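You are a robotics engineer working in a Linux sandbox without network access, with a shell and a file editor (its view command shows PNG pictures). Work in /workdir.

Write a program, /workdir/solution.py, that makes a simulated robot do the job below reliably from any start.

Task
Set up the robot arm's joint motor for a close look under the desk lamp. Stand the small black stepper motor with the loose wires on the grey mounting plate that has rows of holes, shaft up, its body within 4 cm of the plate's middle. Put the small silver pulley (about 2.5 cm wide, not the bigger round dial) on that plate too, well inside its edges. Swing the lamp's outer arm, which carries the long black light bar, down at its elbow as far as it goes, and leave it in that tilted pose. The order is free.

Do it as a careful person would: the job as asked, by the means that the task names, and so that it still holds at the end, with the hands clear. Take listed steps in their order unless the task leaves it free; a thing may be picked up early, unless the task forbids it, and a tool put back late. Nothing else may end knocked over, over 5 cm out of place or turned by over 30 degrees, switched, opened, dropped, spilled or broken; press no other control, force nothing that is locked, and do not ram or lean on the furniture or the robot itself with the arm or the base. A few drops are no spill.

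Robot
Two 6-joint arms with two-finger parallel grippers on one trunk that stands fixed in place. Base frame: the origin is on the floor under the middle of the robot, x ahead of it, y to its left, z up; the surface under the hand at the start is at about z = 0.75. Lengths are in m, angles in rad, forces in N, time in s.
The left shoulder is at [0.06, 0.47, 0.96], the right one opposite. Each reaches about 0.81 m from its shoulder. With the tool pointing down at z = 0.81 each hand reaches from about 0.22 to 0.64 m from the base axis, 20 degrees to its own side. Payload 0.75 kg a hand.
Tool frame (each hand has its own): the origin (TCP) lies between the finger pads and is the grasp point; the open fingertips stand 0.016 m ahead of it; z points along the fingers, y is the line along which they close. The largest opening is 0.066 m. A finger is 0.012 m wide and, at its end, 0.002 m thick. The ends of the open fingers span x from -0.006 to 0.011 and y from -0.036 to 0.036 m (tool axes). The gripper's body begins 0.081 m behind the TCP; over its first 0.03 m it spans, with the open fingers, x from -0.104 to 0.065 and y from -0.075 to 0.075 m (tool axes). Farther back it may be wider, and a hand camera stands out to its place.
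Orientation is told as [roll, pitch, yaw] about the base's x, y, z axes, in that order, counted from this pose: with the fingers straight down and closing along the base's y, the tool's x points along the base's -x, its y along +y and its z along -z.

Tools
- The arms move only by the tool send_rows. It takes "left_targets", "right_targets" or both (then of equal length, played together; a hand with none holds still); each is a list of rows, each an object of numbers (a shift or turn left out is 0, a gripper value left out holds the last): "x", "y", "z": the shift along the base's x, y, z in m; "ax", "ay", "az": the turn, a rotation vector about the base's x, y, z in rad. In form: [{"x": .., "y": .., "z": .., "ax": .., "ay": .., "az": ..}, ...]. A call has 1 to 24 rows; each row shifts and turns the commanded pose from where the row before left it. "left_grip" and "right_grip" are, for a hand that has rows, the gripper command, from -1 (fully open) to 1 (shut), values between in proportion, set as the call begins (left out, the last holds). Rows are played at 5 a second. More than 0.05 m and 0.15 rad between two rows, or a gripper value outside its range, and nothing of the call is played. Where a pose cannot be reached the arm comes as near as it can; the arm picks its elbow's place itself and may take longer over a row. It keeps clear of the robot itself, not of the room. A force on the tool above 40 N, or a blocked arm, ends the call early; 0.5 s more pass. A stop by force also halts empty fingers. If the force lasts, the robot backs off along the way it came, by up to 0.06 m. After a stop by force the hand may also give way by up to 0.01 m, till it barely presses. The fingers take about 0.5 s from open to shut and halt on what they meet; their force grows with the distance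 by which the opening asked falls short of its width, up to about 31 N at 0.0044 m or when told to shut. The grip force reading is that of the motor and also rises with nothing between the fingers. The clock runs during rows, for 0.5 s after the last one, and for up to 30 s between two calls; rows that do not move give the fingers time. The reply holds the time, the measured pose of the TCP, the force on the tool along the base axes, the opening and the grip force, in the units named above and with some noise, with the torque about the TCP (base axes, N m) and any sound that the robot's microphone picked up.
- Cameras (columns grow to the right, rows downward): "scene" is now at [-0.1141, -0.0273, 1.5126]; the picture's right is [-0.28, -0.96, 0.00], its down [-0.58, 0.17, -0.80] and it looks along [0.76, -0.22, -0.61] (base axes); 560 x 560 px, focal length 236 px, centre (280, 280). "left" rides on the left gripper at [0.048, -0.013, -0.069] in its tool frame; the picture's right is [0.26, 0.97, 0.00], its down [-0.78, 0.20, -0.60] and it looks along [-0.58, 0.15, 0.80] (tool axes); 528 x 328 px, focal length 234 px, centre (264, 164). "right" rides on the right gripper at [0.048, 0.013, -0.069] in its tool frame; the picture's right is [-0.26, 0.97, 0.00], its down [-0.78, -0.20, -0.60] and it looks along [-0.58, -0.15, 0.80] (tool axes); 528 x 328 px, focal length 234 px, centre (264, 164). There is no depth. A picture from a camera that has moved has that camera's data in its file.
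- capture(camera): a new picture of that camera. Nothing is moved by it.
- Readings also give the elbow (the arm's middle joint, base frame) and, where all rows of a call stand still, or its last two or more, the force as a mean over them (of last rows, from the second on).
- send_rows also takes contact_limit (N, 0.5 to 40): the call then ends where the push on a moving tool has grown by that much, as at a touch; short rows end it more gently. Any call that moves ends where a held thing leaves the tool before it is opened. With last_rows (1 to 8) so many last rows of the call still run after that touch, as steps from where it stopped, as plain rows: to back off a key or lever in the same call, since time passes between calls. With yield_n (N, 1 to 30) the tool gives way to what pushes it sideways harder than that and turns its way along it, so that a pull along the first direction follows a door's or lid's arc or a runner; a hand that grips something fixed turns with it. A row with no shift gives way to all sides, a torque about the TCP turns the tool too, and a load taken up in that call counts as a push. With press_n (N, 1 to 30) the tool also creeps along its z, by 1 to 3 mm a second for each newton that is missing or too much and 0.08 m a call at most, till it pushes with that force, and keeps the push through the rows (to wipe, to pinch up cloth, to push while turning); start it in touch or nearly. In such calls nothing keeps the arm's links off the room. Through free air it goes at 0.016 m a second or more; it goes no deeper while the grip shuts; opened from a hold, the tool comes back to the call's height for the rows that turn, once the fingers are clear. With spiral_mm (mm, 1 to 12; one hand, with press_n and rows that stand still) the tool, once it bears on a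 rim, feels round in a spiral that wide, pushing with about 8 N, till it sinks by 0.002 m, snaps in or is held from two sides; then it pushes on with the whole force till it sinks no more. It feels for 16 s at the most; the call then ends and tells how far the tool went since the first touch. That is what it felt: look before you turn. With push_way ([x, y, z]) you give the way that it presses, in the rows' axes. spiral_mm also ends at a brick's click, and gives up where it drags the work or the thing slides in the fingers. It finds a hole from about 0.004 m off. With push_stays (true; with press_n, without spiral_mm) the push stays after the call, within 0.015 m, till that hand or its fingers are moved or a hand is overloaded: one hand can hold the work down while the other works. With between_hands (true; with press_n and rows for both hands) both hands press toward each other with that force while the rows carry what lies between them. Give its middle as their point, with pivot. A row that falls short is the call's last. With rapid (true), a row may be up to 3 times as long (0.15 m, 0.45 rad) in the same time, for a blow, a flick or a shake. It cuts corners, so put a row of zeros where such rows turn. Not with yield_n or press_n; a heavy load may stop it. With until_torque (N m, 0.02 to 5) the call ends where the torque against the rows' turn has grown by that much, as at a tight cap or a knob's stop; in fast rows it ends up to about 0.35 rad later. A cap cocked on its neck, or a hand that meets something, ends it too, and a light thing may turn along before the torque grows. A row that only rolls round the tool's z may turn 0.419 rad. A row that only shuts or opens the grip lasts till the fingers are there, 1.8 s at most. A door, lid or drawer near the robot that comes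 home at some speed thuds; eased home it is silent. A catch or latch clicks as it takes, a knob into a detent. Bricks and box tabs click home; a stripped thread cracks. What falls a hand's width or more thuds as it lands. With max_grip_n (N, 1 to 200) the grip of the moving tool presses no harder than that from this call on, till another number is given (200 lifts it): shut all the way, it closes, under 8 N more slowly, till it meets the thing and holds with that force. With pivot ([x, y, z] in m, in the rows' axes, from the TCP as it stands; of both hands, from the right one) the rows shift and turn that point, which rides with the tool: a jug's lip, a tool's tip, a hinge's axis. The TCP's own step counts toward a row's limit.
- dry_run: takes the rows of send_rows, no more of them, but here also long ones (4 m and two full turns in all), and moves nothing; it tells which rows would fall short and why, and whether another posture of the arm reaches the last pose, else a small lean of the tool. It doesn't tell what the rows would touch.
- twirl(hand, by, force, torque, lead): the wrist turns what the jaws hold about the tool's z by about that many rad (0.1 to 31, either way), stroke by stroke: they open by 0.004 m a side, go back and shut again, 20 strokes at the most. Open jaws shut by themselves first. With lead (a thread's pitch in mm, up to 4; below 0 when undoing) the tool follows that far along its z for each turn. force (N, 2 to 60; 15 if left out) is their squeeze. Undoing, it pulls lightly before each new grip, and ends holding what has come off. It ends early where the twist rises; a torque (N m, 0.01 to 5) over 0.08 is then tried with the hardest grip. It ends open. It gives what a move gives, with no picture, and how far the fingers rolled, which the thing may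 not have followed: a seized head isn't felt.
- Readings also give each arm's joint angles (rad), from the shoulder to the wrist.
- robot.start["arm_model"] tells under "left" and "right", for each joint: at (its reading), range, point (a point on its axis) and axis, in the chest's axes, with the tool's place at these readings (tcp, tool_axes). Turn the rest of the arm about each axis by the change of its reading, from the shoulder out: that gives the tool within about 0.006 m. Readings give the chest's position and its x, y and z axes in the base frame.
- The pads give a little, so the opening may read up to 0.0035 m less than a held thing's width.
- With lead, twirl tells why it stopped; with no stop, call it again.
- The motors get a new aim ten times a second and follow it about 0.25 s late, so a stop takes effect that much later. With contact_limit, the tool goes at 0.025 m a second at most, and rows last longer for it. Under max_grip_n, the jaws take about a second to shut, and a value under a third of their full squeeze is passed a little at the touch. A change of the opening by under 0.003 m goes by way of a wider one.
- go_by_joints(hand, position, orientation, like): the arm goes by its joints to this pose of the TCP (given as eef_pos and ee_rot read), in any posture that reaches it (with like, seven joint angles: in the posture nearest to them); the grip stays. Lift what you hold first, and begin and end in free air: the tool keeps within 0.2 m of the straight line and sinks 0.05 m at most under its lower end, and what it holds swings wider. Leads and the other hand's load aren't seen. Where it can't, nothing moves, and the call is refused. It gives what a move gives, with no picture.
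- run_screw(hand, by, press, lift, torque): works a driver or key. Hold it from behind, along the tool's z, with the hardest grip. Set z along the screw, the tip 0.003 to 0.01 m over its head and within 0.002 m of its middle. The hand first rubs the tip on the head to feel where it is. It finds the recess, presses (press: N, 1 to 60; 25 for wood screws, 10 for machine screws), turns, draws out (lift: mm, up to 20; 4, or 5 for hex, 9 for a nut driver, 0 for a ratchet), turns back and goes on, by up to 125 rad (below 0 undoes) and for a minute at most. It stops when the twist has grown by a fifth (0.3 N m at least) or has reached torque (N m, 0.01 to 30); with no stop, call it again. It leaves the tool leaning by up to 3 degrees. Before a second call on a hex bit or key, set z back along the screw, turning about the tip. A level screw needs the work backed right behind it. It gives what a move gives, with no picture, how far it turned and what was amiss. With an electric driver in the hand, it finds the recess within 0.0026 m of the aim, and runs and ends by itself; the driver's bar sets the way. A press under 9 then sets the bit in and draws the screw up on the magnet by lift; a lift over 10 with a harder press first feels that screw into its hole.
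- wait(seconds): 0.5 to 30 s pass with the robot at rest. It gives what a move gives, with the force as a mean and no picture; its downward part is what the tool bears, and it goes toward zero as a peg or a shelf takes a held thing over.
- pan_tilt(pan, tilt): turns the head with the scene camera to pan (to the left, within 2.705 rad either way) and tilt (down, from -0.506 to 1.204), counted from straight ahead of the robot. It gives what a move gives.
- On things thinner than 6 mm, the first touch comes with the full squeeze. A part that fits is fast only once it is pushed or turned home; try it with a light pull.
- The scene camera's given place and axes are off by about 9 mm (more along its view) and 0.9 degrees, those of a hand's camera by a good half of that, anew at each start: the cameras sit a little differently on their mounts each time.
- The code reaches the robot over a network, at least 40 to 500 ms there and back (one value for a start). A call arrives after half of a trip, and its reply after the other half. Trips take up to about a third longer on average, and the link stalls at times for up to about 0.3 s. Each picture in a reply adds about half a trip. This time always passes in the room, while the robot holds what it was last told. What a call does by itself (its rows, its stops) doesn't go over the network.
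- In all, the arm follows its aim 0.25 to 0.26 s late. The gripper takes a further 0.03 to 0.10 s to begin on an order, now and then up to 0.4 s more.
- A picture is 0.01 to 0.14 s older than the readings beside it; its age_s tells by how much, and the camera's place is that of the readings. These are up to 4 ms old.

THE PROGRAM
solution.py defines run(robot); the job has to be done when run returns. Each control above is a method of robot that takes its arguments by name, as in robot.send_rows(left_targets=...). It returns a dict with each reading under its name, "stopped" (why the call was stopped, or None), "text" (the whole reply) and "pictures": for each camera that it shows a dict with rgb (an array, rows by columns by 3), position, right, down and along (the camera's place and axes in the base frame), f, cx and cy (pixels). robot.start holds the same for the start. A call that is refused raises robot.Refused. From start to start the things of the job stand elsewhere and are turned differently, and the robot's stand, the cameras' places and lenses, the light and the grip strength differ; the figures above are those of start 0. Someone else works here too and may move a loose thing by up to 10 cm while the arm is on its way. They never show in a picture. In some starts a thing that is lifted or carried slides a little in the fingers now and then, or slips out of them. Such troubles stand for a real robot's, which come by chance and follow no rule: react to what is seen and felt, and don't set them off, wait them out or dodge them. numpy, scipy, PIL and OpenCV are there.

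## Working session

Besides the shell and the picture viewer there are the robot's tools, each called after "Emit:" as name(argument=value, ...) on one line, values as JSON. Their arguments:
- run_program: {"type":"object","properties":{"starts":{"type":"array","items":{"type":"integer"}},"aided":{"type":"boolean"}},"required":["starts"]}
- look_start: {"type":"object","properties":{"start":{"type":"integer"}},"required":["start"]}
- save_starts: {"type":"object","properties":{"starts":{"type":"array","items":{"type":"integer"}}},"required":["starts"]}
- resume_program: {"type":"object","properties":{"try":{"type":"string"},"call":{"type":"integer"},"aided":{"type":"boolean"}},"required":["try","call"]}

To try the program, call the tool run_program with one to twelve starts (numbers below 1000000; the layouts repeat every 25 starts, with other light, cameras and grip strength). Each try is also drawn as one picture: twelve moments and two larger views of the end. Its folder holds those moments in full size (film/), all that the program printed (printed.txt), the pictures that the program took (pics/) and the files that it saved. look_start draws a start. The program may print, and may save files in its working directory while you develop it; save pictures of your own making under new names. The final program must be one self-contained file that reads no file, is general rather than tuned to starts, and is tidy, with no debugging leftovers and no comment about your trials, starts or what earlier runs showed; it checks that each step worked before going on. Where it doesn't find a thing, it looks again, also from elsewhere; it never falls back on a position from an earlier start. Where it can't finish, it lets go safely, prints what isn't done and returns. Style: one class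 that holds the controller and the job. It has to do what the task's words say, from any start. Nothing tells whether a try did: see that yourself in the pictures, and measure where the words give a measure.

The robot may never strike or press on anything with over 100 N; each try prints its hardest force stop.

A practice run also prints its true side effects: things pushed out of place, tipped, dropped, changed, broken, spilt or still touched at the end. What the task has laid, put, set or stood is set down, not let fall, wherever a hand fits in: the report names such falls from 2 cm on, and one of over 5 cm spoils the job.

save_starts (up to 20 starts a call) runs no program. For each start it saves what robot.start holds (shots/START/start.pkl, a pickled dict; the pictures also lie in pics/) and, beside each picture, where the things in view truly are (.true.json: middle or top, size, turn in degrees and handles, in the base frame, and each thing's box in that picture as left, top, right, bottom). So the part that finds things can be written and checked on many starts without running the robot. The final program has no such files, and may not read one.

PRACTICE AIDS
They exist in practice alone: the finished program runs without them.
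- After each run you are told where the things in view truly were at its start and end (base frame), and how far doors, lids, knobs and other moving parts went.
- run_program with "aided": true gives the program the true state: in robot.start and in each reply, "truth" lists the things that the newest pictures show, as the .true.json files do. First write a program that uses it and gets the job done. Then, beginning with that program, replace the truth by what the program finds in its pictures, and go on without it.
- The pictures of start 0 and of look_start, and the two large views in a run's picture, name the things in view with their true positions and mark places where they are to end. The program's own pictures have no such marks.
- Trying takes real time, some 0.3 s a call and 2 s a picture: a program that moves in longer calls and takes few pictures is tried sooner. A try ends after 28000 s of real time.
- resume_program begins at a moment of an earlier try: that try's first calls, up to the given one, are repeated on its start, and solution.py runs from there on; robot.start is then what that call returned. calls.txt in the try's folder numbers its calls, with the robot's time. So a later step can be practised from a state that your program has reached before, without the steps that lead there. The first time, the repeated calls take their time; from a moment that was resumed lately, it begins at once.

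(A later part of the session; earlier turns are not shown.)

Emit:
run_program(starts=[34,13,14,15,16,17,18,19,20,21,22,23], aided=true)

```text
start 34: the program ran to its end; ended at 175 s after 119 calls; force stops 0; side effects: none; picture: runs/013_start34/film.png
truly, at the start (base frame, m): stepper motor middle [0.372, -0.025, 0.766], turned 14.0 degrees; mounting plate top [0.626, -0.147, 0.766], turned -90.0 degrees; large pulley middle [0.487, -0.308, 0.757], turned -168.0 degrees; lamp head middle [0.559, -0.348, 1.253], turned to -25.0 degrees (shut -25.0, open 25.0); steel parts dish middle [0.36, 0.61, 0.771], turned -90.0 degrees; bolt middle [0.3, -0.67, 0.759], turned -10.0 degrees
truly, at the end (base frame, m): stepper motor middle [0.663, -0.1, 0.782], turned 27.0 degrees; mounting plate top [0.626, -0.147, 0.766], turned -90.0 degrees; large pulley middle [0.614, -0.227, 0.773], turned -176.0 degrees; lamp head middle [0.633, -0.348, 1.104], turned to 25.0 degrees (shut -25.0, open 25.0); steel parts dish middle [0.36, 0.61, 0.771], turned -90.0 degrees; bolt middle [0.3, -0.67, 0.759], turned -10.0 degrees; bolt middle [0.29, -0.705, 0.759], turned 7.0 degrees; washer middle [0.42, -0.67, 0.751], turned -90.0 degrees; kitchen scale tare button middle [0.284, 0.755, 0.769], slid to -0.0 (shut 0.0, open 0.002); washer middle [0.44, -0.7, 0.751], turned -90.0 degrees; motor test jig middle [0.385, -0.81, 0.78], turned -90.0 degrees; kitchen scale middle [0.37, 0.81, 0.759], turned -90.0 degrees; test disc middle [0.385, -0.85, 0.822], turned to -0.0 degrees (shut 0.0, open 360.0); supply lead middle [0.57, -0.681, 0.753]; supply lead middle [0.612, -0.666, 0.753]
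truly, parts that move: lamp head turns from -25 (shut) to 25 (open) degrees: -25 at the start, -25 to 25 on the way, 25 at the end; kitchen scale tare button slides from 0 (shut) to 2 (open) mm: -0 at the start, -0 to -0 on the way, -0 at the end; test disc turns from 0 (shut) to 360 (open) degrees: -0 at the start, -0 to -0 on the way, -0 at the end; upper door latch turns from 0 (shut) to 90 (open) degrees: 0 at the start, 0 to 0 on the way, 0 at the end; right arrow key slides from 0 (shut) to 4 (open) mm: -0 at the start, -0 to -0 on the way, -0 at the end; down arrow key slides from 0 (shut) to 4 (open) mm: -0 at the start, -0 to -0 on the way, -0 at the end; up arrow key slides from 0 (shut) to 4 (open) mm: -0 at the start, -0 to -0 on the way, -0 at the end; page down key slides from 0 (shut) to 4 (open) mm: -0 at the start, -0 to -0 on the way, -0 at the end
Done.

start 13: the program ran to its end; ended at 222 s after 140 calls; force stops 0; side effects: none; picture: runs/013_start13/film.png
truly, at the start (base frame, m): stepper motor middle [0.416, 0.065, 0.766], turned -8.0 degrees; mounting plate top [0.626, -0.097, 0.766], turned -90.0 degrees; large pulley middle [0.297, -0.174, 0.757], turned 95.0 degrees; lamp head middle [0.559, -0.298, 1.253], turned to -25.0 degrees (shut -25.0, open 25.0); bolt middle [0.3, -0.62, 0.759], turned -10.0 degrees; nut middle [0.375, -0.615, 0.754], turned -90.0 degrees; run switch middle [0.367, -0.711, 0.794], turned to -22.0 degrees (shut -22.0, open 22.0); bolt middle [0.29, -0.655, 0.759], turned 7.0 degrees; steel parts dish middle [0.36, 0.66, 0.771], turned -90.0 degrees; nut middle [0.385, -0.645, 0.754], turned -70.0 degrees
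truly, at the end (base frame, m): stepper motor middle [0.665, -0.069, 0.782], turned 36.0 degrees; mounting plate top [0.626, -0.097, 0.766], turned -90.0 degrees; large pulley middle [0.61, -0.181, 0.773], turned 84.0 degrees; lamp head middle [0.633, -0.298, 1.104], turned to 25.0 degrees (shut -25.0, open 25.0); bolt middle [0.3, -0.62, 0.759], turned -10.0 degrees; nut middle [0.375, -0.615, 0.754], turned -90.0 degrees; bolt middle [0.29, -0.655, 0.759], turned 7.0 degrees; washer middle [0.42, -0.62, 0.751], turned -90.0 degrees; steel parts dish middle [0.36, 0.66, 0.771], turned -90.0 degrees; washer middle [0.44, -0.65, 0.751], turned -90.0 degrees; motor test jig middle [0.385, -0.76, 0.78], turned -90.0 degrees; test disc middle [0.385, -0.8, 0.822], turned to -0.0 degrees (shut 0.0, open 360.0); supply lead middle [0.57, -0.631, 0.753]; supply lead middle [0.612, -0.616, 0.753]
truly, parts that move: lamp head turns from -25 (shut) to 25 (open) degrees: -25 at the start, -25 to 25 on the way, 25 at the end; run switch turns from -22 (shut) to 22 (open) degrees: -22 at the start, -22 to -22 on the way, -22 at the end; kitchen scale tare button slides from 0 (shut) to 2 (open) mm: -0 at the start, -0 to -0 on the way, -0 at the end; test disc turns from 0 (shut) to 360 (open) degrees: -0 at the start, -0 to -0 on the way, -0 at the end; motor shaft turns from 0 (shut) to 360 (open) degrees: 0 at the start, 0 to 0 on the way, -0 at the end; space key slides from 0 (shut) to 4 (open) mm: -0 at the start, -0 to -0 on the way, -0 at the end; function key slides from 0 (shut) to 4 (open) mm: -0 at the start, -0 to -0 on the way, -0 at the end; letter u key slides from 0 (shut) to 4 (open) mm: -0 at the start, -0 to -0 on the way, -0 at the end
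Done.

start 14: the program ran to its end; ended at 212 s after 141 calls; force stops 0; side effects: none; picture: runs/013_start14/film.png
truly, at the start (base frame, m): stepper motor middle [0.323, 0.122, 0.766], turned -91.0 degrees; mounting plate top [0.626, -0.097, 0.766], turned -90.0 degrees; large pulley middle [0.417, -0.316, 0.757], turned -11.0 degrees; lamp head middle [0.559, -0.298, 1.253], turned to -25.0 degrees (shut -25.0, open 25.0); bolt middle [0.3, -0.62, 0.759], turned -10.0 degrees; nut middle [0.375, -0.615, 0.754], turned -90.0 degrees; steel parts dish middle [0.36, 0.66, 0.771], turned -90.0 degrees; bolt middle [0.29, -0.655, 0.759], turned 7.0 degrees; nut middle [0.385, -0.645, 0.754], turned -70.0 degrees
truly, at the end (base frame, m): stepper motor middle [0.664, -0.05, 0.782], turned 37.0 degrees; mounting plate top [0.626, -0.097, 0.766], turned -90.0 degrees; large pulley middle [0.606, -0.175, 0.773], turned -6.0 degrees; lamp head middle [0.633, -0.298, 1.104], turned to 25.0 degrees (shut -25.0, open 25.0); bolt middle [0.3, -0.62, 0.759], turned -10.0 degrees; bolt middle [0.29, -0.655, 0.759], turned 7.0 degrees; nut middle [0.375, -0.615, 0.754], turned -90.0 degrees; nut middle [0.385, -0.645, 0.754], turned -70.0 degrees; washer middle [0.42, -0.62, 0.751], turned -90.0 degrees; steel parts dish middle [0.36, 0.66, 0.771], turned -90.0 degrees; washer middle [0.44, -0.65, 0.751], turned -90.0 degrees; motor test jig middle [0.385, -0.76, 0.78], turned -90.0 degrees; test disc middle [0.385, -0.8, 0.822], turned to -0.0 degrees (shut 0.0, open 360.0); supply lead middle [0.57, -0.631, 0.753]; supply lead middle [0.612, -0.616, 0.753]
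truly, parts that move: lamp head turns from -25 (shut) to 25 (open) degrees: -25 at the start, -25 to 25 on the way, 25 at the end; kitchen scale tare button slides from 0 (shut) to 2 (open) mm: -0 at the start, -0 to -0 on the way, -0 at the end; test disc turns from 0 (shut) to 360 (open) degrees: -0 at the start, -0 to -0 on the way, -0 at the end; upper door latch turns from 0 (shut) to 90 (open) degrees: 0 at the start, 0 to 0 on the way, 0 at the end; right arrow key slides from 0 (shut) to 4 (open) mm: -0 at the start, -0 to -0 on the way, -0 at the end; down arrow key slides from 0 (shut) to 4 (open) mm: -0 at the start, -0 to -0 on the way, -0 at the end; left arrow key slides from 0 (shut) to 4 (open) mm: -0 at the start, -0 to -0 on the way, -0 at the end; right ctrl key slides from 0 (shut) to 4 (open) mm: -0 at the start, -0 to -0 on the way, -0 at the end
Done.

start 15: the program ran to its end; ended at 225 s after 175 calls; force stops 0; side effects: none; picture: runs/013_start15/film.png
truly, at the start (base frame, m): stepper motor middle [0.361, 0.102, 0.766], turned 154.0 degrees; mounting plate top [0.676, -0.147, 0.766], turned -90.0 degrees; large pulley middle [0.533, -0.332, 0.757], turned -15.0 degrees; lamp head middle [0.609, -0.348, 1.253], turned to -25.0 degrees (shut -25.0, open 25.0); steel parts dish middle [0.41, 0.61, 0.771], turned -90.0 degrees; bolt middle [0.35, -0.67, 0.759], turned -10.0 degrees
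truly, at the end (base frame, m): stepper motor middle [0.712, -0.104, 0.782], turned 31.0 degrees; mounting plate top [0.676, -0.147, 0.766], turned -90.0 degrees; large pulley middle [0.652, -0.22, 0.773], turned -33.0 degrees; lamp head middle [0.683, -0.348, 1.104], turned to 25.0 degrees (shut -25.0, open 25.0); bolt middle [0.35, -0.67, 0.759], turned -10.0 degrees; steel parts dish middle [0.41, 0.61, 0.771], turned -90.0 degrees; bolt middle [0.34, -0.705, 0.759], turned 7.0 degrees; nut middle [0.425, -0.665, 0.754], turned -90.0 degrees; washer middle [0.47, -0.67, 0.751], turned -90.0 degrees; washer middle [0.49, -0.7, 0.751], turned -90.0 degrees; motor test jig middle [0.435, -0.81, 0.78], turned -90.0 degrees; test disc middle [0.435, -0.85, 0.822], turned to -0.0 degrees (shut 0.0, open 360.0); kitchen scale middle [0.42, 0.81, 0.759], turned -90.0 degrees; supply lead middle [0.62, -0.681, 0.753]
truly, parts that move: lamp head turns from -25 (shut) to 25 (open) degrees: -25 at the start, -25 to 25 on the way, 25 at the end; kitchen scale tare button slides from 0 (shut) to 2 (open) mm: -0 at the start, -0 to -0 on the way, -0 at the end; test disc turns from 0 (shut) to 360 (open) degrees: -0 at the start, -0 to -0 on the way, -0 at the end; right arrow key slides from 0 (shut) to 4 (open) mm: -0 at the start, -0 to -0 on the way, -0 at the end; down arrow key slides from 0 (shut) to 4 (open) mm: -0 at the start, -0 to -0 on the way, -0 at the end; left arrow key slides from 0 (shut) to 4 (open) mm: -0 at the start, -0 to -0 on the way, -0 at the end; up arrow key slides from 0 (shut) to 4 (open) mm: -0 at the start, -0 to -0 on the way, -0 at the end; right ctrl key slides from 0 (shut) to 4 (open) mm: -0 at the start, -0 to -0 on the way, -0 at the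 end
Done.

start 16: the program ran to its end; ended at 970 s after 689 calls; force stops 27, the hardest at 40 N; side effects: none; picture: runs/013_start16/film.png
truly, at the start (base frame, m): stepper motor middle [0.378, 0.142, 0.766], turned -36.0 degrees; mounting plate top [0.576, -0.097, 0.766], turned -90.0 degrees; large pulley middle [0.286, -0.281, 0.757], turned -159.0 degrees; lamp head middle [0.509, -0.298, 1.253], turned to -25.0 degrees (shut -25.0, open 25.0); nut middle [0.325, -0.615, 0.754], turned -90.0 degrees; bolt middle [0.25, -0.62, 0.759], turned -10.0 degrees; steel parts dish middle [0.31, 0.66, 0.771], turned -90.0 degrees; washer middle [0.37, -0.62, 0.751], turned -90.0 degrees; upper door latch middle [0.679, -0.465, 0.934], turned to 0.0 degrees (shut 0.0, open 90.0); nut middle [0.335, -0.645, 0.754], turned -70.0 degrees; bolt middle [0.24, -0.655, 0.759], turned 7.0 degrees
truly, at the end (base frame, m): stepper motor middle [0.442, 0.038, 0.766], turned 90.0 degrees; mounting plate top [0.583, -0.084, 0.766], turned -94.0 degrees; large pulley middle [0.544, -0.143, 0.773], turned -169.0 degrees; lamp head middle [0.583, -0.298, 1.104], turned to 25.0 degrees (shut -25.0, open 25.0); bolt middle [0.25, -0.62, 0.759], turned -10.0 degrees; nut middle [0.325, -0.615, 0.754], turned -90.0 degrees; steel parts dish middle [0.31, 0.66, 0.771], turned -90.0 degrees; bolt middle [0.24, -0.655, 0.759], turned 7.0 degrees; nut middle [0.335, -0.645, 0.754], turned -70.0 degrees; washer middle [0.37, -0.62, 0.751], turned -90.0 degrees; run switch middle [0.317, -0.711, 0.794], turned to -22.0 degrees (shut -22.0, open 22.0); washer middle [0.39, -0.65, 0.751], turned -90.0 degrees; motor test jig middle [0.335, -0.76, 0.78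], turned -90.0 degrees; test disc middle [0.335, -0.8, 0.822], turned to -0.0 degrees (shut 0.0, open 360.0); supply lead middle [0.52, -0.631, 0.753]; supply lead middle [0.562, -0.616, 0.753]
truly, parts that move: lamp head turns from -25 (shut) to 25 (open) degrees: -25 at the start, -25 to 25 on the way, 25 at the end; upper door latch turns from 0 (shut) to 90 (open) degrees: 0 at the start, 0 to 0 on the way, 0 at the end; kitchen scale tare button slides from 0 (shut) to 2 (open) mm: -0 at the start, -0 to -0 on the way, -0 at the end; motor shaft turns from 0 (shut) to 360 (open) degrees: 0 at the start, -86.1 to 0 on the way, -86.1 at the end; test disc turns from 0 (shut) to 360 (open) degrees: -0 at the start, -0 to -0 on the way, -0 at the end; lower door latch turns from 0 (shut) to 90 (open) degrees: -0 at the start, -0 to -0 on the way, -0 at the end; right arrow key slides from 0 (shut) to 4 (open) mm: -0 at the start, -0 to -0 on the way, -0 at the end; down arrow key slides from 0 (shut) to 4 (open) mm: -0 at the start, -0 to -0 on the way, -0 at the end
Not done: motor

start 17: the program ran to its end; ended at 323 s after 176 calls; force stops 1, the hardest at 40 N; side effects: none; picture: runs/013_start17/film.png
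truly, at the start (base frame, m): stepper motor middle [0.415, 0.042, 0.766], turned 153.0 degrees; mounting plate top [0.626, -0.197, 0.766], turned -90.0 degrees; large pulley middle [0.404, -0.308, 0.757], turned -134.0 degrees; lamp head middle [0.559, -0.398, 1.253], turned to -25.0 degrees (shut -25.0, open 25.0); steel parts dish middle [0.36, 0.56, 0.771], turned -90.0 degrees
truly, at the end (base frame, m): stepper motor middle [0.659, -0.167, 0.782], turned 27.0 degrees; mounting plate top [0.626, -0.197, 0.766], turned -90.0 degrees; large pulley middle [0.615, -0.286, 0.773], turned -137.0 degrees; lamp head middle [0.635, -0.398, 1.106], turned to 25.0 degrees (shut -25.0, open 25.0); steel parts dish middle [0.36, 0.56, 0.771], turned -90.0 degrees; kitchen scale tare button middle [0.284, 0.705, 0.769], slid to -0.0 (shut 0.0, open 0.002); bolt middle [0.3, -0.72, 0.759], turned -10.0 degrees; bolt middle [0.29, -0.755, 0.759], turned 7.0 degrees; kitchen scale middle [0.37, 0.76, 0.759], turned -90.0 degrees; run switch middle [0.367, -0.811, 0.794], turned to -22.0 degrees (shut -22.0, open 22.0); motor test jig middle [0.385, -0.86, 0.78], turned -90.0 degrees; supply lead middle [0.57, -0.731, 0.753]; test disc middle [0.385, -0.9, 0.822], turned to -0.0 degrees (shut 0.0, open 360.0)
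truly, parts that move: lamp head turns from -25 (shut) to 25 (open) degrees: -25 at the start, -25 to 25 on the way, 25 at the end; kitchen scale tare button slides from 0 (shut) to 2 (open) mm: -0 at the start, -0 to -0 on the way, -0 at the end; run switch turns from -22 (shut) to 22 (open) degrees: -22 at the start, -22 to -22 on the way, -22 at the end; motor shaft turns from 0 (shut) to 360 (open) degrees: 0 at the start, -0.2 to 0 on the way, -0.2 at the end; left arrow key slides from 0 (shut) to 4 (open) mm: -0 at the start, -0 to -0 on the way, -0 at the end; down arrow key slides from 0 (shut) to 4 (open) mm: -0 at the start, -0 to -0 on the way, -0 at the end; right ctrl key slides from 0 (shut) to 4 (open) mm: -0 at the start, -0 to -0 on the way, -0 at the end; right arrow key slides from 0 (shut) to 4 (open) mm: -0 at the start, -0 to -0 on the way, -0 at the end
Done.

start 18: the program ran to its end; ended at 229 s after 157 calls; force stops 0; side effects: none; picture: runs/013_start18/film.png
truly, at the start (base frame, m): stepper motor middle [0.336, 0.027, 0.766], turned -96.0 degrees; mounting plate top [0.676, -0.147, 0.766], turned -90.0 degrees; large pulley middle [0.411, -0.214, 0.757], turned 34.0 degrees; lamp head middle [0.609, -0.348, 1.253], turned to -25.0 degrees (shut -25.0, open 25.0); steel parts dish middle [0.41, 0.61, 0.771], turned -90.0 degrees; bolt middle [0.35, -0.67, 0.759], turned -10.0 degrees
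truly, at the end (base frame, m): stepper motor middle [0.707, -0.103, 0.782], turned 31.0 degrees; mounting plate top [0.676, -0.147, 0.766], turned -90.0 degrees; large pulley middle [0.663, -0.217, 0.773], turned 10.0 degrees; lamp head middle [0.686, -0.348, 1.107], turned to 25.0 degrees (shut -25.0, open 25.0); bolt middle [0.35, -0.67, 0.759], turned -10.0 degrees; steel parts dish middle [0.41, 0.61, 0.771], turned -90.0 degrees; bolt middle [0.34, -0.705, 0.759], turned 7.0 degrees; nut middle [0.425, -0.665, 0.754], turned -90.0 degrees; washer middle [0.47, -0.67, 0.751], turned -90.0 degrees; washer middle [0.49, -0.7, 0.751], turned -90.0 degrees; motor test jig middle [0.435, -0.81, 0.78], turned -90.0 degrees; test disc middle [0.435, -0.85, 0.822], turned to -0.0 degrees (shut 0.0, open 360.0); supply lead middle [0.62, -0.681, 0.753]
truly, parts that move: lamp head turns from -25 (shut) to 25 (open) degrees: -25 at the start, -25 to 25 on the way, 25 at the end; kitchen scale tare button slides from 0 (shut) to 2 (open) mm: -0 at the start, -0 to -0 on the way, -0 at the end; test disc turns from 0 (shut) to 360 (open) degrees: -0 at the start, -0 to -0 on the way, -0 at the end; left arrow key slides from 0 (shut) to 4 (open) mm: -0 at the start, -0 to -0 on the way, -0 at the end; menu key slides from 0 (shut) to 4 (open) mm: -0 at the start, -0 to -0 on the way, -0 at the end; system key slides from 0 (shut) to 4 (open) mm: -0 at the start, -0 to -0 on the way, -0 at the end; right alt key slides from 0 (shut) to 4 (open) mm: -0 at the start, -0 to -0 on the way, -0 at the end; right ctrl key slides from 0 (shut) to 4 (open) mm: -0 at the start, -0 to -0 on the way, -0 at the end
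Done.

start 19: the program ran to its end; ended at 174 s after 129 calls; force stops 0; side effects: none; picture: runs/013_start19/film.png
truly, at the start (base frame, m): stepper motor middle [0.428, 0.082, 0.766], turned 110.0 degrees; mounting plate top [0.626, -0.097, 0.766], turned -90.0 degrees; large pulley middle [0.477, -0.221, 0.757], turned 157.0 degrees; lamp head middle [0.559, -0.298, 1.253], turned to -25.0 degrees (shut -25.0, open 25.0); bolt middle [0.3, -0.62, 0.759], turned -10.0 degrees; nut middle [0.375, -0.615, 0.754], turned -90.0 degrees; bolt middle [0.29, -0.655, 0.759], turned 7.0 degrees; steel parts dish middle [0.36, 0.66, 0.771], turned -90.0 degrees; nut middle [0.385, -0.645, 0.754], turned -70.0 degrees
truly, at the end (base frame, m): stepper motor middle [0.671, -0.058, 0.782], turned 32.0 degrees; mounting plate top [0.626, -0.097, 0.766], turned -90.0 degrees; large pulley middle [0.586, -0.167, 0.773], turned 151.0 degrees; lamp head middle [0.633, -0.298, 1.104], turned to 25.0 degrees (shut -25.0, open 25.0); bolt middle [0.3, -0.62, 0.759], turned -10.0 degrees; bolt middle [0.29, -0.655, 0.759], turned 7.0 degrees; nut middle [0.375, -0.615, 0.754], turned -90.0 degrees; nut middle [0.385, -0.645, 0.754], turned -70.0 degrees; washer middle [0.42, -0.62, 0.751], turned -90.0 degrees; steel parts dish middle [0.36, 0.66, 0.771], turned -90.0 degrees; washer middle [0.44, -0.65, 0.751], turned -90.0 degrees; motor test jig middle [0.385, -0.76, 0.78], turned -90.0 degrees; test disc middle [0.385, -0.8, 0.822], turned to -0.0 degrees (shut 0.0, open 360.0); supply lead middle [0.57, -0.631, 0.753]; supply lead middle [0.612, -0.616, 0.753]
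truly, parts that move: lamp head turns from -25 (shut) to 25 (open) degrees: -25 at the start, -25 to 25 on the way, 25 at the end; kitchen scale tare button slides from 0 (shut) to 2 (open) mm: -0 at the start, -0 to -0 on the way, -0 at the end; test disc turns from 0 (shut) to 360 (open) degrees: -0 at the start, -0 to -0 on the way, -0 at the end; right alt key slides from 0 (shut) to 4 (open) mm: -0 at the start, -0 to -0 on the way, -0 at the end; comma key slides from 0 (shut) to 4 (open) mm: -0 at the start, -0 to -0 on the way, -0 at the end; space key slides from 0 (shut) to 4 (open) mm: -0 at the start, -0 to -0 on the way, -0 at the end; letter m key slides from 0 (shut) to 4 (open) mm: -0 at the start, -0 to -0 on the way, -0 at the end; letter n key slides from 0 (shut) to 4 (open) mm: -0 at the start, -0 to -0 on the way, -0 at the end
Done.

start 20: the program ran to its end; ended at 300 s after 202 calls; force stops 2, the hardest at 40 N; side effects: none; picture: runs/013_start20/film.png
truly, at the start (base frame, m): stepper motor middle [0.427, 0.212, 0.766], turned 26.0 degrees; mounting plate top [0.626, -0.097, 0.766], turned -90.0 degrees; large pulley middle [0.466, -0.165, 0.757], turned -20.0 degrees; lamp head middle [0.559, -0.298, 1.253], turned to -25.0 degrees (shut -25.0, open 25.0); bolt middle [0.3, -0.62, 0.759], turned -10.0 degrees; nut middle [0.375, -0.615, 0.754], turned -90.0 degrees; bolt middle [0.29, -0.655, 0.759], turned 7.0 degrees; steel parts dish middle [0.36, 0.66, 0.771], turned -90.0 degrees; nut middle [0.385, -0.645, 0.754], turned -70.0 degrees; washer middle [0.42, -0.62, 0.751], turned -90.0 degrees
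truly, at the end (base frame, m): stepper motor middle [0.651, -0.037, 0.782], turned 53.0 degrees; mounting plate top [0.626, -0.097, 0.766], turned -90.0 degrees; large pulley middle [0.619, -0.169, 0.773], turned -29.0 degrees; lamp head middle [0.633, -0.298, 1.104], turned to 25.0 degrees (shut -25.0, open 25.0); bolt middle [0.3, -0.62, 0.759], turned -10.0 degrees; bolt middle [0.29, -0.655, 0.759], turned 7.0 degrees; nut middle [0.375, -0.615, 0.754], turned -90.0 degrees; nut middle [0.385, -0.645, 0.754], turned -70.0 degrees; steel parts dish middle [0.36, 0.66, 0.771], turned -90.0 degrees; washer middle [0.42, -0.62, 0.751], turned -90.0 degrees; washer middle [0.44, -0.65, 0.751], turned -90.0 degrees; motor test jig middle [0.385, -0.76, 0.78], turned -90.0 degrees; test disc middle [0.385, -0.8, 0.822], turned to -0.0 degrees (shut 0.0, open 360.0); supply lead middle [0.57, -0.631, 0.753]; supply lead middle [0.612, -0.616, 0.753]; kitchen scale middle [0.37, 0.86, 0.759], turned -90.0 degrees
truly, parts that move: lamp head turns from -25 (shut) to 25 (open) degrees: -25 at the start, -25 to 25 on the way, 25 at the end; kitchen scale tare button slides from 0 (shut) to 2 (open) mm: -0 at the start, -0 to -0 on the way, -0 at the end; motor shaft turns from 0 (shut) to 360 (open) degrees: 0 at the start, -1.6 to 3.8 on the way, -0.7 at the end; test disc turns from 0 (shut) to 360 (open) degrees: -0 at the start, -0 to -0 on the way, -0 at the end; space key slides from 0 (shut) to 4 (open) mm: -0 at the start, -0 to -0 on the way, -0 at the end; letter n key slides from 0 (shut) to 4 (open) mm: -0 at the start, -0 to -0 on the way, -0 at the end; letter j key slides from 0 (shut) to 4 (open) mm: -0 at the start, -0 to -0 on the way, -0 at the end;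 upper door latch turns from 0 (shut) to 90 (open) degrees: 0 at the start, 0 to 0 on the way, 0 at the end
Done.

start 21: the program ran to its end; ended at 192 s after 142 calls; force stops 0; side effects: none; picture: runs/013_start21/film.png
truly, at the start (base frame, m): stepper motor middle [0.441, 0.002, 0.766], turned -71.0 degrees; mounting plate top [0.626, -0.097, 0.766], turned -90.0 degrees; large pulley middle [0.299, -0.157, 0.757], turned -90.0 degrees; lamp head middle [0.559, -0.298, 1.253], turned to -25.0 degrees (shut -25.0, open 25.0); bolt middle [0.3, -0.62, 0.759], turned -10.0 degrees; nut middle [0.375, -0.615, 0.754], turned -90.0 degrees; bolt middle [0.29, -0.655, 0.759], turned 7.0 degrees; steel parts dish middle [0.36, 0.66, 0.771], turned -90.0 degrees; nut middle [0.385, -0.645, 0.754], turned -70.0 degrees; washer middle [0.42, -0.62, 0.751], turned -90.0 degrees
truly, at the end (base frame, m): stepper motor middle [0.652, -0.037, 0.782], turned 41.0 degrees; mounting plate top [0.626, -0.097, 0.766], turned -90.0 degrees; large pulley middle [0.59, -0.187, 0.773], turned -119.0 degrees; lamp head middle [0.633, -0.298, 1.104], turned to 25.0 degrees (shut -25.0, open 25.0); bolt middle [0.3, -0.62, 0.759], turned -10.0 degrees; bolt middle [0.29, -0.655, 0.759], turned 7.0 degrees; nut middle [0.375, -0.615, 0.754], turned -90.0 degrees; nut middle [0.385, -0.645, 0.754], turned -70.0 degrees; run switch middle [0.367, -0.711, 0.794], turned to -22.0 degrees (shut -22.0, open 22.0); steel parts dish middle [0.36, 0.66, 0.771], turned -90.0 degrees; washer middle [0.42, -0.62, 0.751], turned -90.0 degrees; washer middle [0.44, -0.65, 0.751], turned -90.0 degrees; motor test jig middle [0.385, -0.76, 0.78], turned -90.0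 degrees; test disc middle [0.385, -0.8, 0.822], turned to -0.0 degrees (shut 0.0, open 360.0); supply lead middle [0.57, -0.631, 0.753]; supply lead middle [0.612, -0.616, 0.753]
truly, parts that move: lamp head turns from -25 (shut) to 25 (open) degrees: -25 at the start, -25 to 25 on the way, 25 at the end; kitchen scale tare button slides from 0 (shut) to 2 (open) mm: -0 at the start, -0 to -0 on the way, -0 at the end; test disc turns from 0 (shut) to 360 (open) degrees: -0 at the start, -0 to -0 on the way, -0 at the end; motor shaft turns from 0 (shut) to 360 (open) degrees: 0 at the start, 0 to 0 on the way, 0 at the end; space key slides from 0 (shut) to 4 (open) mm: -0 at the start, -0 to -0 on the way, -0 at the end; right alt key slides from 0 (shut) to 4 (open) mm: -0 at the start, -0 to -0 on the way, -0 at the end; comma key slides from 0 (shut) to 4 (open) mm: -0 at the start, -0 to -0 on the way, -0 at the end; letter l key slides from 0 (shut) to 4 (open) mm: -0 at the start, -0 to -0 on the way, -0 at the end
Done.

start 22: the program ran to its end; ended at 308 s after 228 calls; force stops 0; side effects: none; picture: runs/013_start22/film.png
truly, at the start (base frame, m): stepper motor middle [0.427, 0.219, 0.766], turned 56.0 degrees; mounting plate top [0.626, -0.097, 0.766], turned -90.0 degrees; large pulley middle [0.433, -0.204, 0.757], turned 177.0 degrees; lamp head middle [0.559, -0.298, 1.253], turned to -25.0 degrees (shut -25.0, open 25.0); bolt middle [0.3, -0.62, 0.759], turned -10.0 degrees; nut middle [0.375, -0.615, 0.754], turned -90.0 degrees; bolt middle [0.29, -0.655, 0.759], turned 7.0 degrees; steel parts dish middle [0.36, 0.66, 0.771], turned -90.0 degrees; nut middle [0.385, -0.645, 0.754], turned -70.0 degrees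; washer middle [0.42, -0.62, 0.751], turned -90.0 degrees
truly, at the end (base frame, m): stepper motor middle [0.652, -0.048, 0.782], turned 37.0 degrees; mounting plate top [0.626, -0.097, 0.766], turned -90.0 degrees; large pulley middle [0.597, -0.173, 0.773], turned 171.0 degrees; lamp head middle [0.637, -0.298, 1.109], turned to 25.0 degrees (shut -25.0, open 25.0); bolt middle [0.3, -0.62, 0.759], turned -10.0 degrees; bolt middle [0.29, -0.655, 0.759], turned 7.0 degrees; nut middle [0.375, -0.615, 0.754], turned -90.0 degrees; washer middle [0.42, -0.62, 0.751], turned -90.0 degrees; steel parts dish middle [0.36, 0.66, 0.771], turned -90.0 degrees; washer middle [0.44, -0.65, 0.751], turned -90.0 degrees; motor test jig middle [0.385, -0.76, 0.78], turned -90.0 degrees; test disc middle [0.385, -0.8, 0.822], turned to -0.0 degrees (shut 0.0, open 360.0); supply lead middle [0.57, -0.631, 0.753]; supply lead middle [0.612, -0.616, 0.753]; kitchen scale middle [0.37, 0.86, 0.759], turned -90.0 degrees
truly, parts that move: lamp head turns from -25 (shut) to 25 (open) degrees: -25 at the start, -25 to 25 on the way, 25 at the end; kitchen scale tare button slides from 0 (shut) to 2 (open) mm: -0 at the start, -0 to -0 on the way, -0 at the end; motor shaft turns from 0 (shut) to 360 (open) degrees: 0 at the start, 0 to 0 on the way, 0 at the end; test disc turns from 0 (shut) to 360 (open) degrees: -0 at the start, -0 to -0 on the way, -0 at the end; right alt key slides from 0 (shut) to 4 (open) mm: -0 at the start, -0 to -0 on the way, -0 at the end; upper door latch turns from 0 (shut) to 90 (open) degrees: 0 at the start, 0 to 0 on the way, 0 at the end; space key slides from 0 (shut) to 4 (open) mm: -0 at the start, -0 to -0 on the way, -0 at the end;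 letter m key slides from 0 (shut) to 4 (open) mm: -0 at the start, -0 to -0 on the way, -0 at the end
Not done: lamp

start 23: the program ran to its end; ended at 198 s after 136 calls; force stops 0; side effects: none; picture: runs/013_start23/film.png
truly, at the start (base frame, m): stepper motor middle [0.353, -0.076, 0.766], turned -52.0 degrees; mounting plate top [0.626, -0.097, 0.766], turned -90.0 degrees; large pulley middle [0.334, -0.268, 0.757], turned 49.0 degrees; lamp head middle [0.559, -0.298, 1.253], turned to -25.0 degrees (shut -25.0, open 25.0); bolt middle [0.3, -0.62, 0.759], turned -10.0 degrees; nut middle [0.375, -0.615, 0.754], turned -90.0 degrees; steel parts dish middle [0.36, 0.66, 0.771], turned -90.0 degrees; bolt middle [0.29, -0.655, 0.759], turned 7.0 degrees
truly, at the end (base frame, m): stepper motor middle [0.669, -0.065, 0.782], turned 29.0 degrees; mounting plate top [0.626, -0.097, 0.766], turned -90.0 degrees; large pulley middle [0.592, -0.173, 0.773], turned 44.0 degrees; lamp head middle [0.633, -0.298, 1.104], turned to 25.0 degrees (shut -25.0, open 25.0); bolt middle [0.3, -0.62, 0.759], turned -10.0 degrees; bolt middle [0.29, -0.655, 0.759], turned 7.0 degrees; nut middle [0.375, -0.615, 0.754], turned -90.0 degrees; nut middle [0.385, -0.645, 0.754], turned -70.0 degrees; washer middle [0.42, -0.62, 0.751], turned -90.0 degrees; washer middle [0.44, -0.65, 0.751], turned -90.0 degrees; motor test jig middle [0.385, -0.76, 0.78], turned -90.0 degrees; test disc middle [0.385, -0.8, 0.822], turned to -0.0 degrees (shut 0.0, open 360.0); supply lead middle [0.57, -0.631, 0.753]; supply lead middle [0.612, -0.616, 0.753]
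truly, parts that move: lamp head turns from -25 (shut) to 25 (open) degrees: -25 at the start, -25 to 25 on the way, 25 at the end; kitchen scale tare button slides from 0 (shut) to 2 (open) mm: -0 at the start, -0 to -0 on the way, -0 at the end; test disc turns from 0 (shut) to 360 (open) degrees: -0 at the start, -0 to -0 on the way, -0 at the end; computer power button slides from 0 (shut) to 2 (open) mm: -0 at the start, -0 to -0 on the way, -0 at the end; lower door latch turns from 0 (shut) to 90 (open) degrees: -0 at the start, -0 to -0 on the way, -0 at the end; right arrow key slides from 0 (shut) to 4 (open) mm: -0 at the start, -0 to -0 on the way, -0 at the end; down arrow key slides from 0 (shut) to 4 (open) mm: -0 at the start, -0 to -0 on the way, -0 at the end; left arrow key slides from 0 (shut) to 4 (open) mm: -0 at the start, -0 to -0 on the way, -0 at the end
Done.
```

```bash
cd /workdir && for s in 17 20 22 15; do echo "== $s"; grep -E "plan|LOST|DROPPED|FAILED|STOPPED|SHORT|-> None|False|bar seen" runs/013_start$s/dbg.txt | cut -c1-135; done; echo; grep -E "swing_lamp" runs/013_start*/dbg.txt | cut -c6-120; echo; grep -n -m1 STOPPED runs/013_start16/dbg.txt | cut -c1-60;  n=$(grep -n -m1 STOPPED runs/013_start16/dbg.txt | cut -d: -f1); sed -n "$((n-22)),$((n+6))p" runs/013_start16/dbg.txt | cut -c1-140
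```

```text
== 17
  12.5 plan pulley right [402, -321, 745] h0.41 t0.20 -> [618, -287, 766] h0.32 t0.20 dry 0 
  74.6 plan motor left [476, 16, 739] h-0.48 t0.15 -> [410, 40, 750] h-2.17 t0.15 dry 0 
 140.0 plan motor right [424, 41, 744] h0.96 t0.45 -> [619, -206, 766] h0.49 t0.45 dry 0 
 147.0   find motor near [424, 41, 744] -> None sup 0.08 true ([364, 43, 750], 61.0, 0)
 147.0 approach LOST
 168.6 plan motor right [370, 44, 741] h1.03 t0.45 -> [619, -206, 766] h0.49 t0.45 dry 0 
 190.7   find motor near [364, 40, 777] -> None sup 0.26 true ([362, 44, 750], 62.0, 2)
 194.5 carry DROPPED
 205.4 plan motor right [456, -57, 742] h0.86 t0.45 -> [619, -206, 766] h0.49 t0.45 dry 0 
 309.4 STOPPED stopped in row 2 (right hand): the force on the tool passed its limit at 40 N (the readings are from after the stop); th
 319.9   bar seen at 46.0
== 20
  12.0 plan pulley right [469, -153, 749] h0.66 t0.30 -> [618, -168, 766] h0.50 t0.30 dry 0 
  49.8 plan motor left [392, 188, 743] h0.39 t0.00 -> [410, 40, 750] h0.97 t0.00 dry 0 
  71.4   find motor near [398, 109, 779] -> None sup 0.47 true ([395, 106, 774], 42.0, 4)
  99.1 plan motor right [416, 46, 742] h0.99 t0.50 -> [629, -85, 766] h0.65 t0.50 dry 0 
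 104.9   find motor near [416, 46, 742] -> None sup 0.25 true ([445, 72, 750], 58.0, 0)
 104.9 approach LOST
 124.8 plan motor right [466, 87, 745] h0.96 t0.50 -> [629, -85, 766] h0.65 t0.50 dry 0 
 140.8   find motor near [450, 88, 774] -> None sup 0.38 true ([453, 76, 751], 57.0, 0)
 140.8 STOPPED stopped in row 1 (right hand): the force on the tool passed its limit at 40 N (the readings are from after the stop); th
 142.9 move r [452, 86, 807] h1.01 t0.50 e[1, -3, -3] F[-14.9, -19.8, -0.7] o0.0345 FAILED
 142.9 carry DROPPED
 166.1 plan motor right [483, 85, 743] h0.98 t0.55 -> [629, -85, 766] h0.65 t0.55 dry 0 
 181.4 STOPPED stopped in row 1 (right hand): the force on the tool passed its limit at 40 N (the readings are from after the stop); th
 183.2 move r [472, 85, 808] h1.05 t0.55 e[1, -1, -2] F[-21.9, -27.0, 2.8] o0.0343 FAILED
 183.2 carry DROPPED
 217.7 plan motor right [484, 86, 742] h0.98 t0.60 -> [629, -85, 766] h0.65 t0.60 dry 0 
 236.8   find motor near [556, 2, 794] -> None sup 0.44 true ([553, -5, 766], 47.0, 0)
 239.6 carry DROPPED
 298.7   bar seen at 69.0
== 22
  11.4 plan pulley right [430, -203, 748] h0.62 t0.30 -> [611, -177, 766] h0.49 t0.30 dry 0 
  46.9 plan motor left [414, 172, 744] h-2.18 t0.00 -> [410, 40, 750] h-2.17 t0.00 dry 0 
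  56.6   find motor near [414, 172, 744] -> None sup 0.08 true ([395, 227, 750], 56.0, 0)
  56.6 approach LOST
  62.1 plan motor left [395, 261, 747] h-2.18 t0.00 -> [410, 40, 750] h-2.17 t0.00 dry 0 
 110.8 plan motor right [418, 44, 744] h0.99 t0.45 -> [620, -94, 766] h0.64 t0.45 dry 0 
 208.4   bar seen at 41.0
 208.4 swing_lamp False [25.0, [0.636, -0.298, 1.108], [0.761, -0.349, 1.261]]
 258.3   bar seen at 40.0
 258.3 swing_lamp False [25.0, [0.638, -0.298, 1.11], [0.763, -0.349, 1.263]]
 307.0   bar seen at 40.0
 307.0 swing_lamp False [25.0, [0.637, -0.298, 1.109], [0.762, -0.349, 1.262]]
== 15
   9.8 plan pulley right [532, -329, 745] h0.29 t0.30 -> [652, -223, 766] h0.40 t0.30 dry 0 
  14.7   find pulley near [535, -333, 745] -> None sup 0.13 true ([507, -257, 750], 0)
  14.7 approach LOST
  17.8 plan pulley right [503, -254, 749] h0.45 t0.30 -> [652, -223, 766] h0.40 t0.30 dry 0 
  52.9 plan motor left [415, 82, 747] h-0.42 t0.00 -> [410, 40, 750] h-2.17 t0.00 dry 0 
  97.2 plan motor right [410, 36, 747] h0.97 t0.55 -> [671, -144, 766] h0.54 t0.55 dry 0 
 111.0 carry DROPPED
 132.2 plan motor right [412, 34, 748] h0.96 t0.55 -> [671, -144, 766] h0.54 t0.55 dry 0 
 224.5   bar seen at 49.0

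013_start13/dbg.txt: 220.4 swing_lamp True [25.0, [0.633, -0.298, 1.104], [0.756, -0.349, 1.258]]
013_start14/dbg.txt: 210.4 swing_lamp True [25.0, [0.633, -0.298, 1.104], [0.756, -0.349, 1.258]]
013_start15/dbg.txt: 224.5 swing_lamp True [25.0, [0.683, -0.348, 1.104], [0.806, -0.399, 1.258]]
013_start16/dbg.txt: 406.8 swing_lamp True [25.0, [0.583, -0.298, 1.104], [0.706, -0.349, 1.258]]
013_start17/dbg.txt: 319.9 swing_lamp True [25.0, [0.635, -0.398, 1.106], [0.758, -0.449, 1.259]]
013_start18/dbg.txt: 227.4 swing_lamp True [25.0, [0.686, -0.348, 1.107], [0.81, -0.399, 1.26]]
013_start19/dbg.txt: 173.7 swing_lamp True [25.0, [0.633, -0.298, 1.104], [0.756, -0.349, 1.258]]
013_start20/dbg.txt: 298.7 swing_lamp True [25.0, [0.633, -0.298, 1.104], [0.756, -0.349, 1.258]]
013_start21/dbg.txt: 191.2 swing_lamp True [25.0, [0.633, -0.298, 1.104], [0.756, -0.349, 1.258]]
013_start22/dbg.txt: 208.4 swing_lamp False [25.0, [0.636, -0.298, 1.108], [0.761, -0.349, 1.261]]
013_start22/dbg.txt: 258.3 swing_lamp False [25.0, [0.638, -0.298, 1.11], [0.763, -0.349, 1.263]]
013_start22/dbg.txt: 307.0 swing_lamp False [25.0, [0.637, -0.298, 1.109], [0.762, -0.349, 1.262]]
013_start23/dbg.txt: 197.1 swing_lamp True [25.0, [0.633, -0.298, 1.104], [0.756, -0.349, 1.258]]
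013_start34/dbg.txt: 173.5 swing_lamp True [25.0, [0.633, -0.348, 1.104], [0.756, -0.399, 1.258]]

19:  17.4 STOPPED stopped in row 1 (right hand): the force osed: invalid option -- '3'
Usage: sed [OPTION]... {script-only-if-no-other-script} [input-file]...

  -n, --quiet, --silent
                 suppress automatic printing of pattern space
      --debug
                 annotate program execution
  -e script, --expression=script
                 add the script to the commands to be executed
  -f script-file, --file=script-file
                 add the contents of script-file to the commands to be executed
  --follow-symlinks
                 follow symlinks when processing in place
  -i[SUFFIX], --in-place[=SUFFIX]
                 edit files in place (makes backup if SUFFIX supplied)
  -l N, --line-length=N
                 specify the desired line-wrap length for the 'l' command
  --posix
                 disable all GNU extensions.
  -E, -r, --regexp-extended
                 use extended regular expressions in the script
                 (for portability use POSIX -E).
  -s, --separate
                 consider files as separate rather than as a single,
                 continuous long stream.
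      --sandbox
                 operate in sandbox mode (disable e/r/w commands).
  -u, --unbuffered
                 load minimal amounts of data from the input files and flush
                 the output buffers more often
  -z, --null-data
                 separate lines by NUL characters
      --help     display this help and exit
      --version  output version information and exit

If no -e, --expression, -f, or --file option is given, then the first
non-option argument is taken as the sed script to interpret.  All
remaining arguments are names of input files; if no input files are
specified, then the standard input is read.

GNU sed home page: <https://www.gnu.org/software/sed/>.
General help using GNU software: <https://www.gnu.org/gethelp/>.
```

```bash
cd /workdir && sed -n "5,24p" runs/013_start16/dbg.txt | cut -c1-150; grep -E "plan|STOPPED|DROPPED|LOST" runs/013_start16/dbg.txt | cut -c1-100 | sed -n 3,14p; echo; awk '$1>=133 && $1<=146' runs/013_start20/dbg.txt | cut -c1-135
```

```text
   5.7 find_fixtures bar [473, -280, 1254, -28, 0, 0] mounts [[-1, 0, -2, 6, -7, -2], [-3, -3, 4, 2, 9, 2]] [[0.488, -0.229, 1.251]]
  10.2 move r [244, -285, 900] h0.79 t0.00 e[2, 0, -2] F[-7.2, -8.7, -1.0] o0.0661 
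  10.2   find pulley near [267, -262, 750] -> [293, -280, 747, 4, 5, -13] sup 0.78 true ([286, -281, 750], 0)
  10.2 plan pulley right [293, -280, 747] h0.69 t0.20 -> [540, -161, 766] h0.57 t0.20 dry 0 
  11.9 grip ('right', 0.052) 0.0521
  13.1 move r [264, -303, 842] h0.69 t0.20 e[-2, -1, 0] F[1.6, 2.4, 7.0] o0.0521 
  13.1   find pulley near [293, -280, 747] -> [289, -278, 745, -1, -5, -25] sup 0.81 true ([286, -281, 750], 0)
  15.0 move r [276, -289, 798] h0.69 t0.20 e[2, 2, -1] F[-7.9, -6.6, 5.5] o0.0521 
  15.0   find pulley near [289, -278, 745] -> [288, -277, 746, 10, -1, -25] sup 0.84 true ([286, -281, 750], 0)
  16.3 move r [284, -280, 775] h0.69 t0.20 e[1, -1, -1] F[-7.7, -8.1, 6.5] o0.0521 
  16.3   find pulley near [288, -277, 746] -> [287, -276, 745, 85, -4, -23] sup 0.83 true ([286, -281, 750], 0)
  17.4 move r [286, -277, 766] h0.69 t0.20 e[0, -2, 2] F[-13.7, -13.7, 26.3] o0.0523 
  17.4   find pulley near [287, -276, 745] -> [288, -276, 746, 105, -8, -27] sup 0.84 true ([286, -281, 750], 0)
  17.4 approach miss [-1, 1, 2]
  17.4 STOPPED stopped in row 1 (right hand): the force on the tool passed its limit at 40 N (the readings are from after the stop); the commanded pos
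  18.4 grip ('right', 0.0) 0.0417
  22.0 feel True [287, -277, 768] [0.0, 0.1] Fz 21.2 -> [289, -278, 768]
  23.4 grip ('right', 0.052) 0.0516
  25.1 move r [260, -301, 842] h0.68 t0.21 e[-2, -4, 5] F[8.2, 8.6, -5.9] o0.0519 
  26.2 move r [263, -298, 900] h0.70 t0.00 e[0, -2, -4] F[-7.9, -8.3, -1.4] o0.0519 
  26.2 plan pulley right [294, -286, 746] h0.67 t0.20 -> [540, -161, 766] h0.57 t0.20 dry 0 
  33.0 STOPPED stopped in row 1 (right hand): the force on the tool passed its limit at 40 N (the re
  42.1 plan pulley right [298, -288, 745] h0.65 t0.20 -> [540, -161, 766] h0.57 t0.20 dry 0 
  80.1 plan motor left [334, 161, 746] h-0.58 t0.00 -> [392, 40, 750] h0.99 t0.00 dry 0 
 126.0 plan motor right [397, 38, 745] h1.01 t0.45 -> [579, -102, 766] h0.67 t0.45 dry 0 
 144.1 carry DROPPED
 170.9 plan motor right [460, -18, 740] h1.63 t0.45 -> [579, -102, 766] h0.67 t0.45 dry 0 
 180.5 STOPPED stopped in row 2 (right hand): the force on the tool passed its limit at 40 N (the re
 182.4 approach LOST
 203.2 plan motor right [460, -18, 740] h1.63 t0.45 -> [579, -102, 766] h0.67 t0.45 dry 0 
 212.6 STOPPED stopped in row 2 (right hand): the force on the tool passed its limit at 40 N (the re
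 214.4 approach LOST

 133.7 move r [439, 69, 800] h1.03 t0.50 e[0, 0, -2] F[-16.1, -23.1, 3.8] o0.0652 
 133.7   find motor near [454, 92, 752] -> [453, 90, 751, 1027, 35, -21] sup 0.74 true ([453, 79, 750], 58.0, 0)
 135.5 move r [448, 81, 781] h1.03 t0.50 e[1, 0, 0] F[-17.0, -24.5, 4.0] o0.0652 
 135.5   find motor near [453, 90, 751] -> [453, 88, 751, 1019, 36, -24] sup 0.78 true ([453, 79, 750], 58.0, 0)
 137.2 move r [452, 86, 773] h1.02 t0.50 e[0, -1, 0] F[-19.3, -26.8, 6.6] o0.0652 
 137.2   find motor near [453, 88, 751] -> [453, 88, 751, 1015, 36, -25] sup 0.79 true ([453, 79, 750], 58.0, 0)
 137.2 approach miss [-1, 1, -1]
 139.5 grip ('right', 0.0) 0.0344
 140.8 move r [452, 86, 807] h1.01 t0.50 e[-2, 0, -11] F[0.6, 1.4, -8.5] o0.0362 
 140.8   find motor near [450, 88, 774] -> None sup 0.38 true ([453, 76, 751], 57.0, 0)
 140.8 STOPPED stopped in row 1 (right hand): the force on the tool passed its limit at 40 N (the readings are from after the stop); th
 142.9 move r [452, 86, 807] h1.01 t0.50 e[1, -3, -3] F[-14.9, -19.8, -0.7] o0.0345 FAILED
 142.9 carry DROPPED
 145.9 feel True [454, 82, 803] [-0.6] Fz 2.0 -> [454, 85, 809]
```

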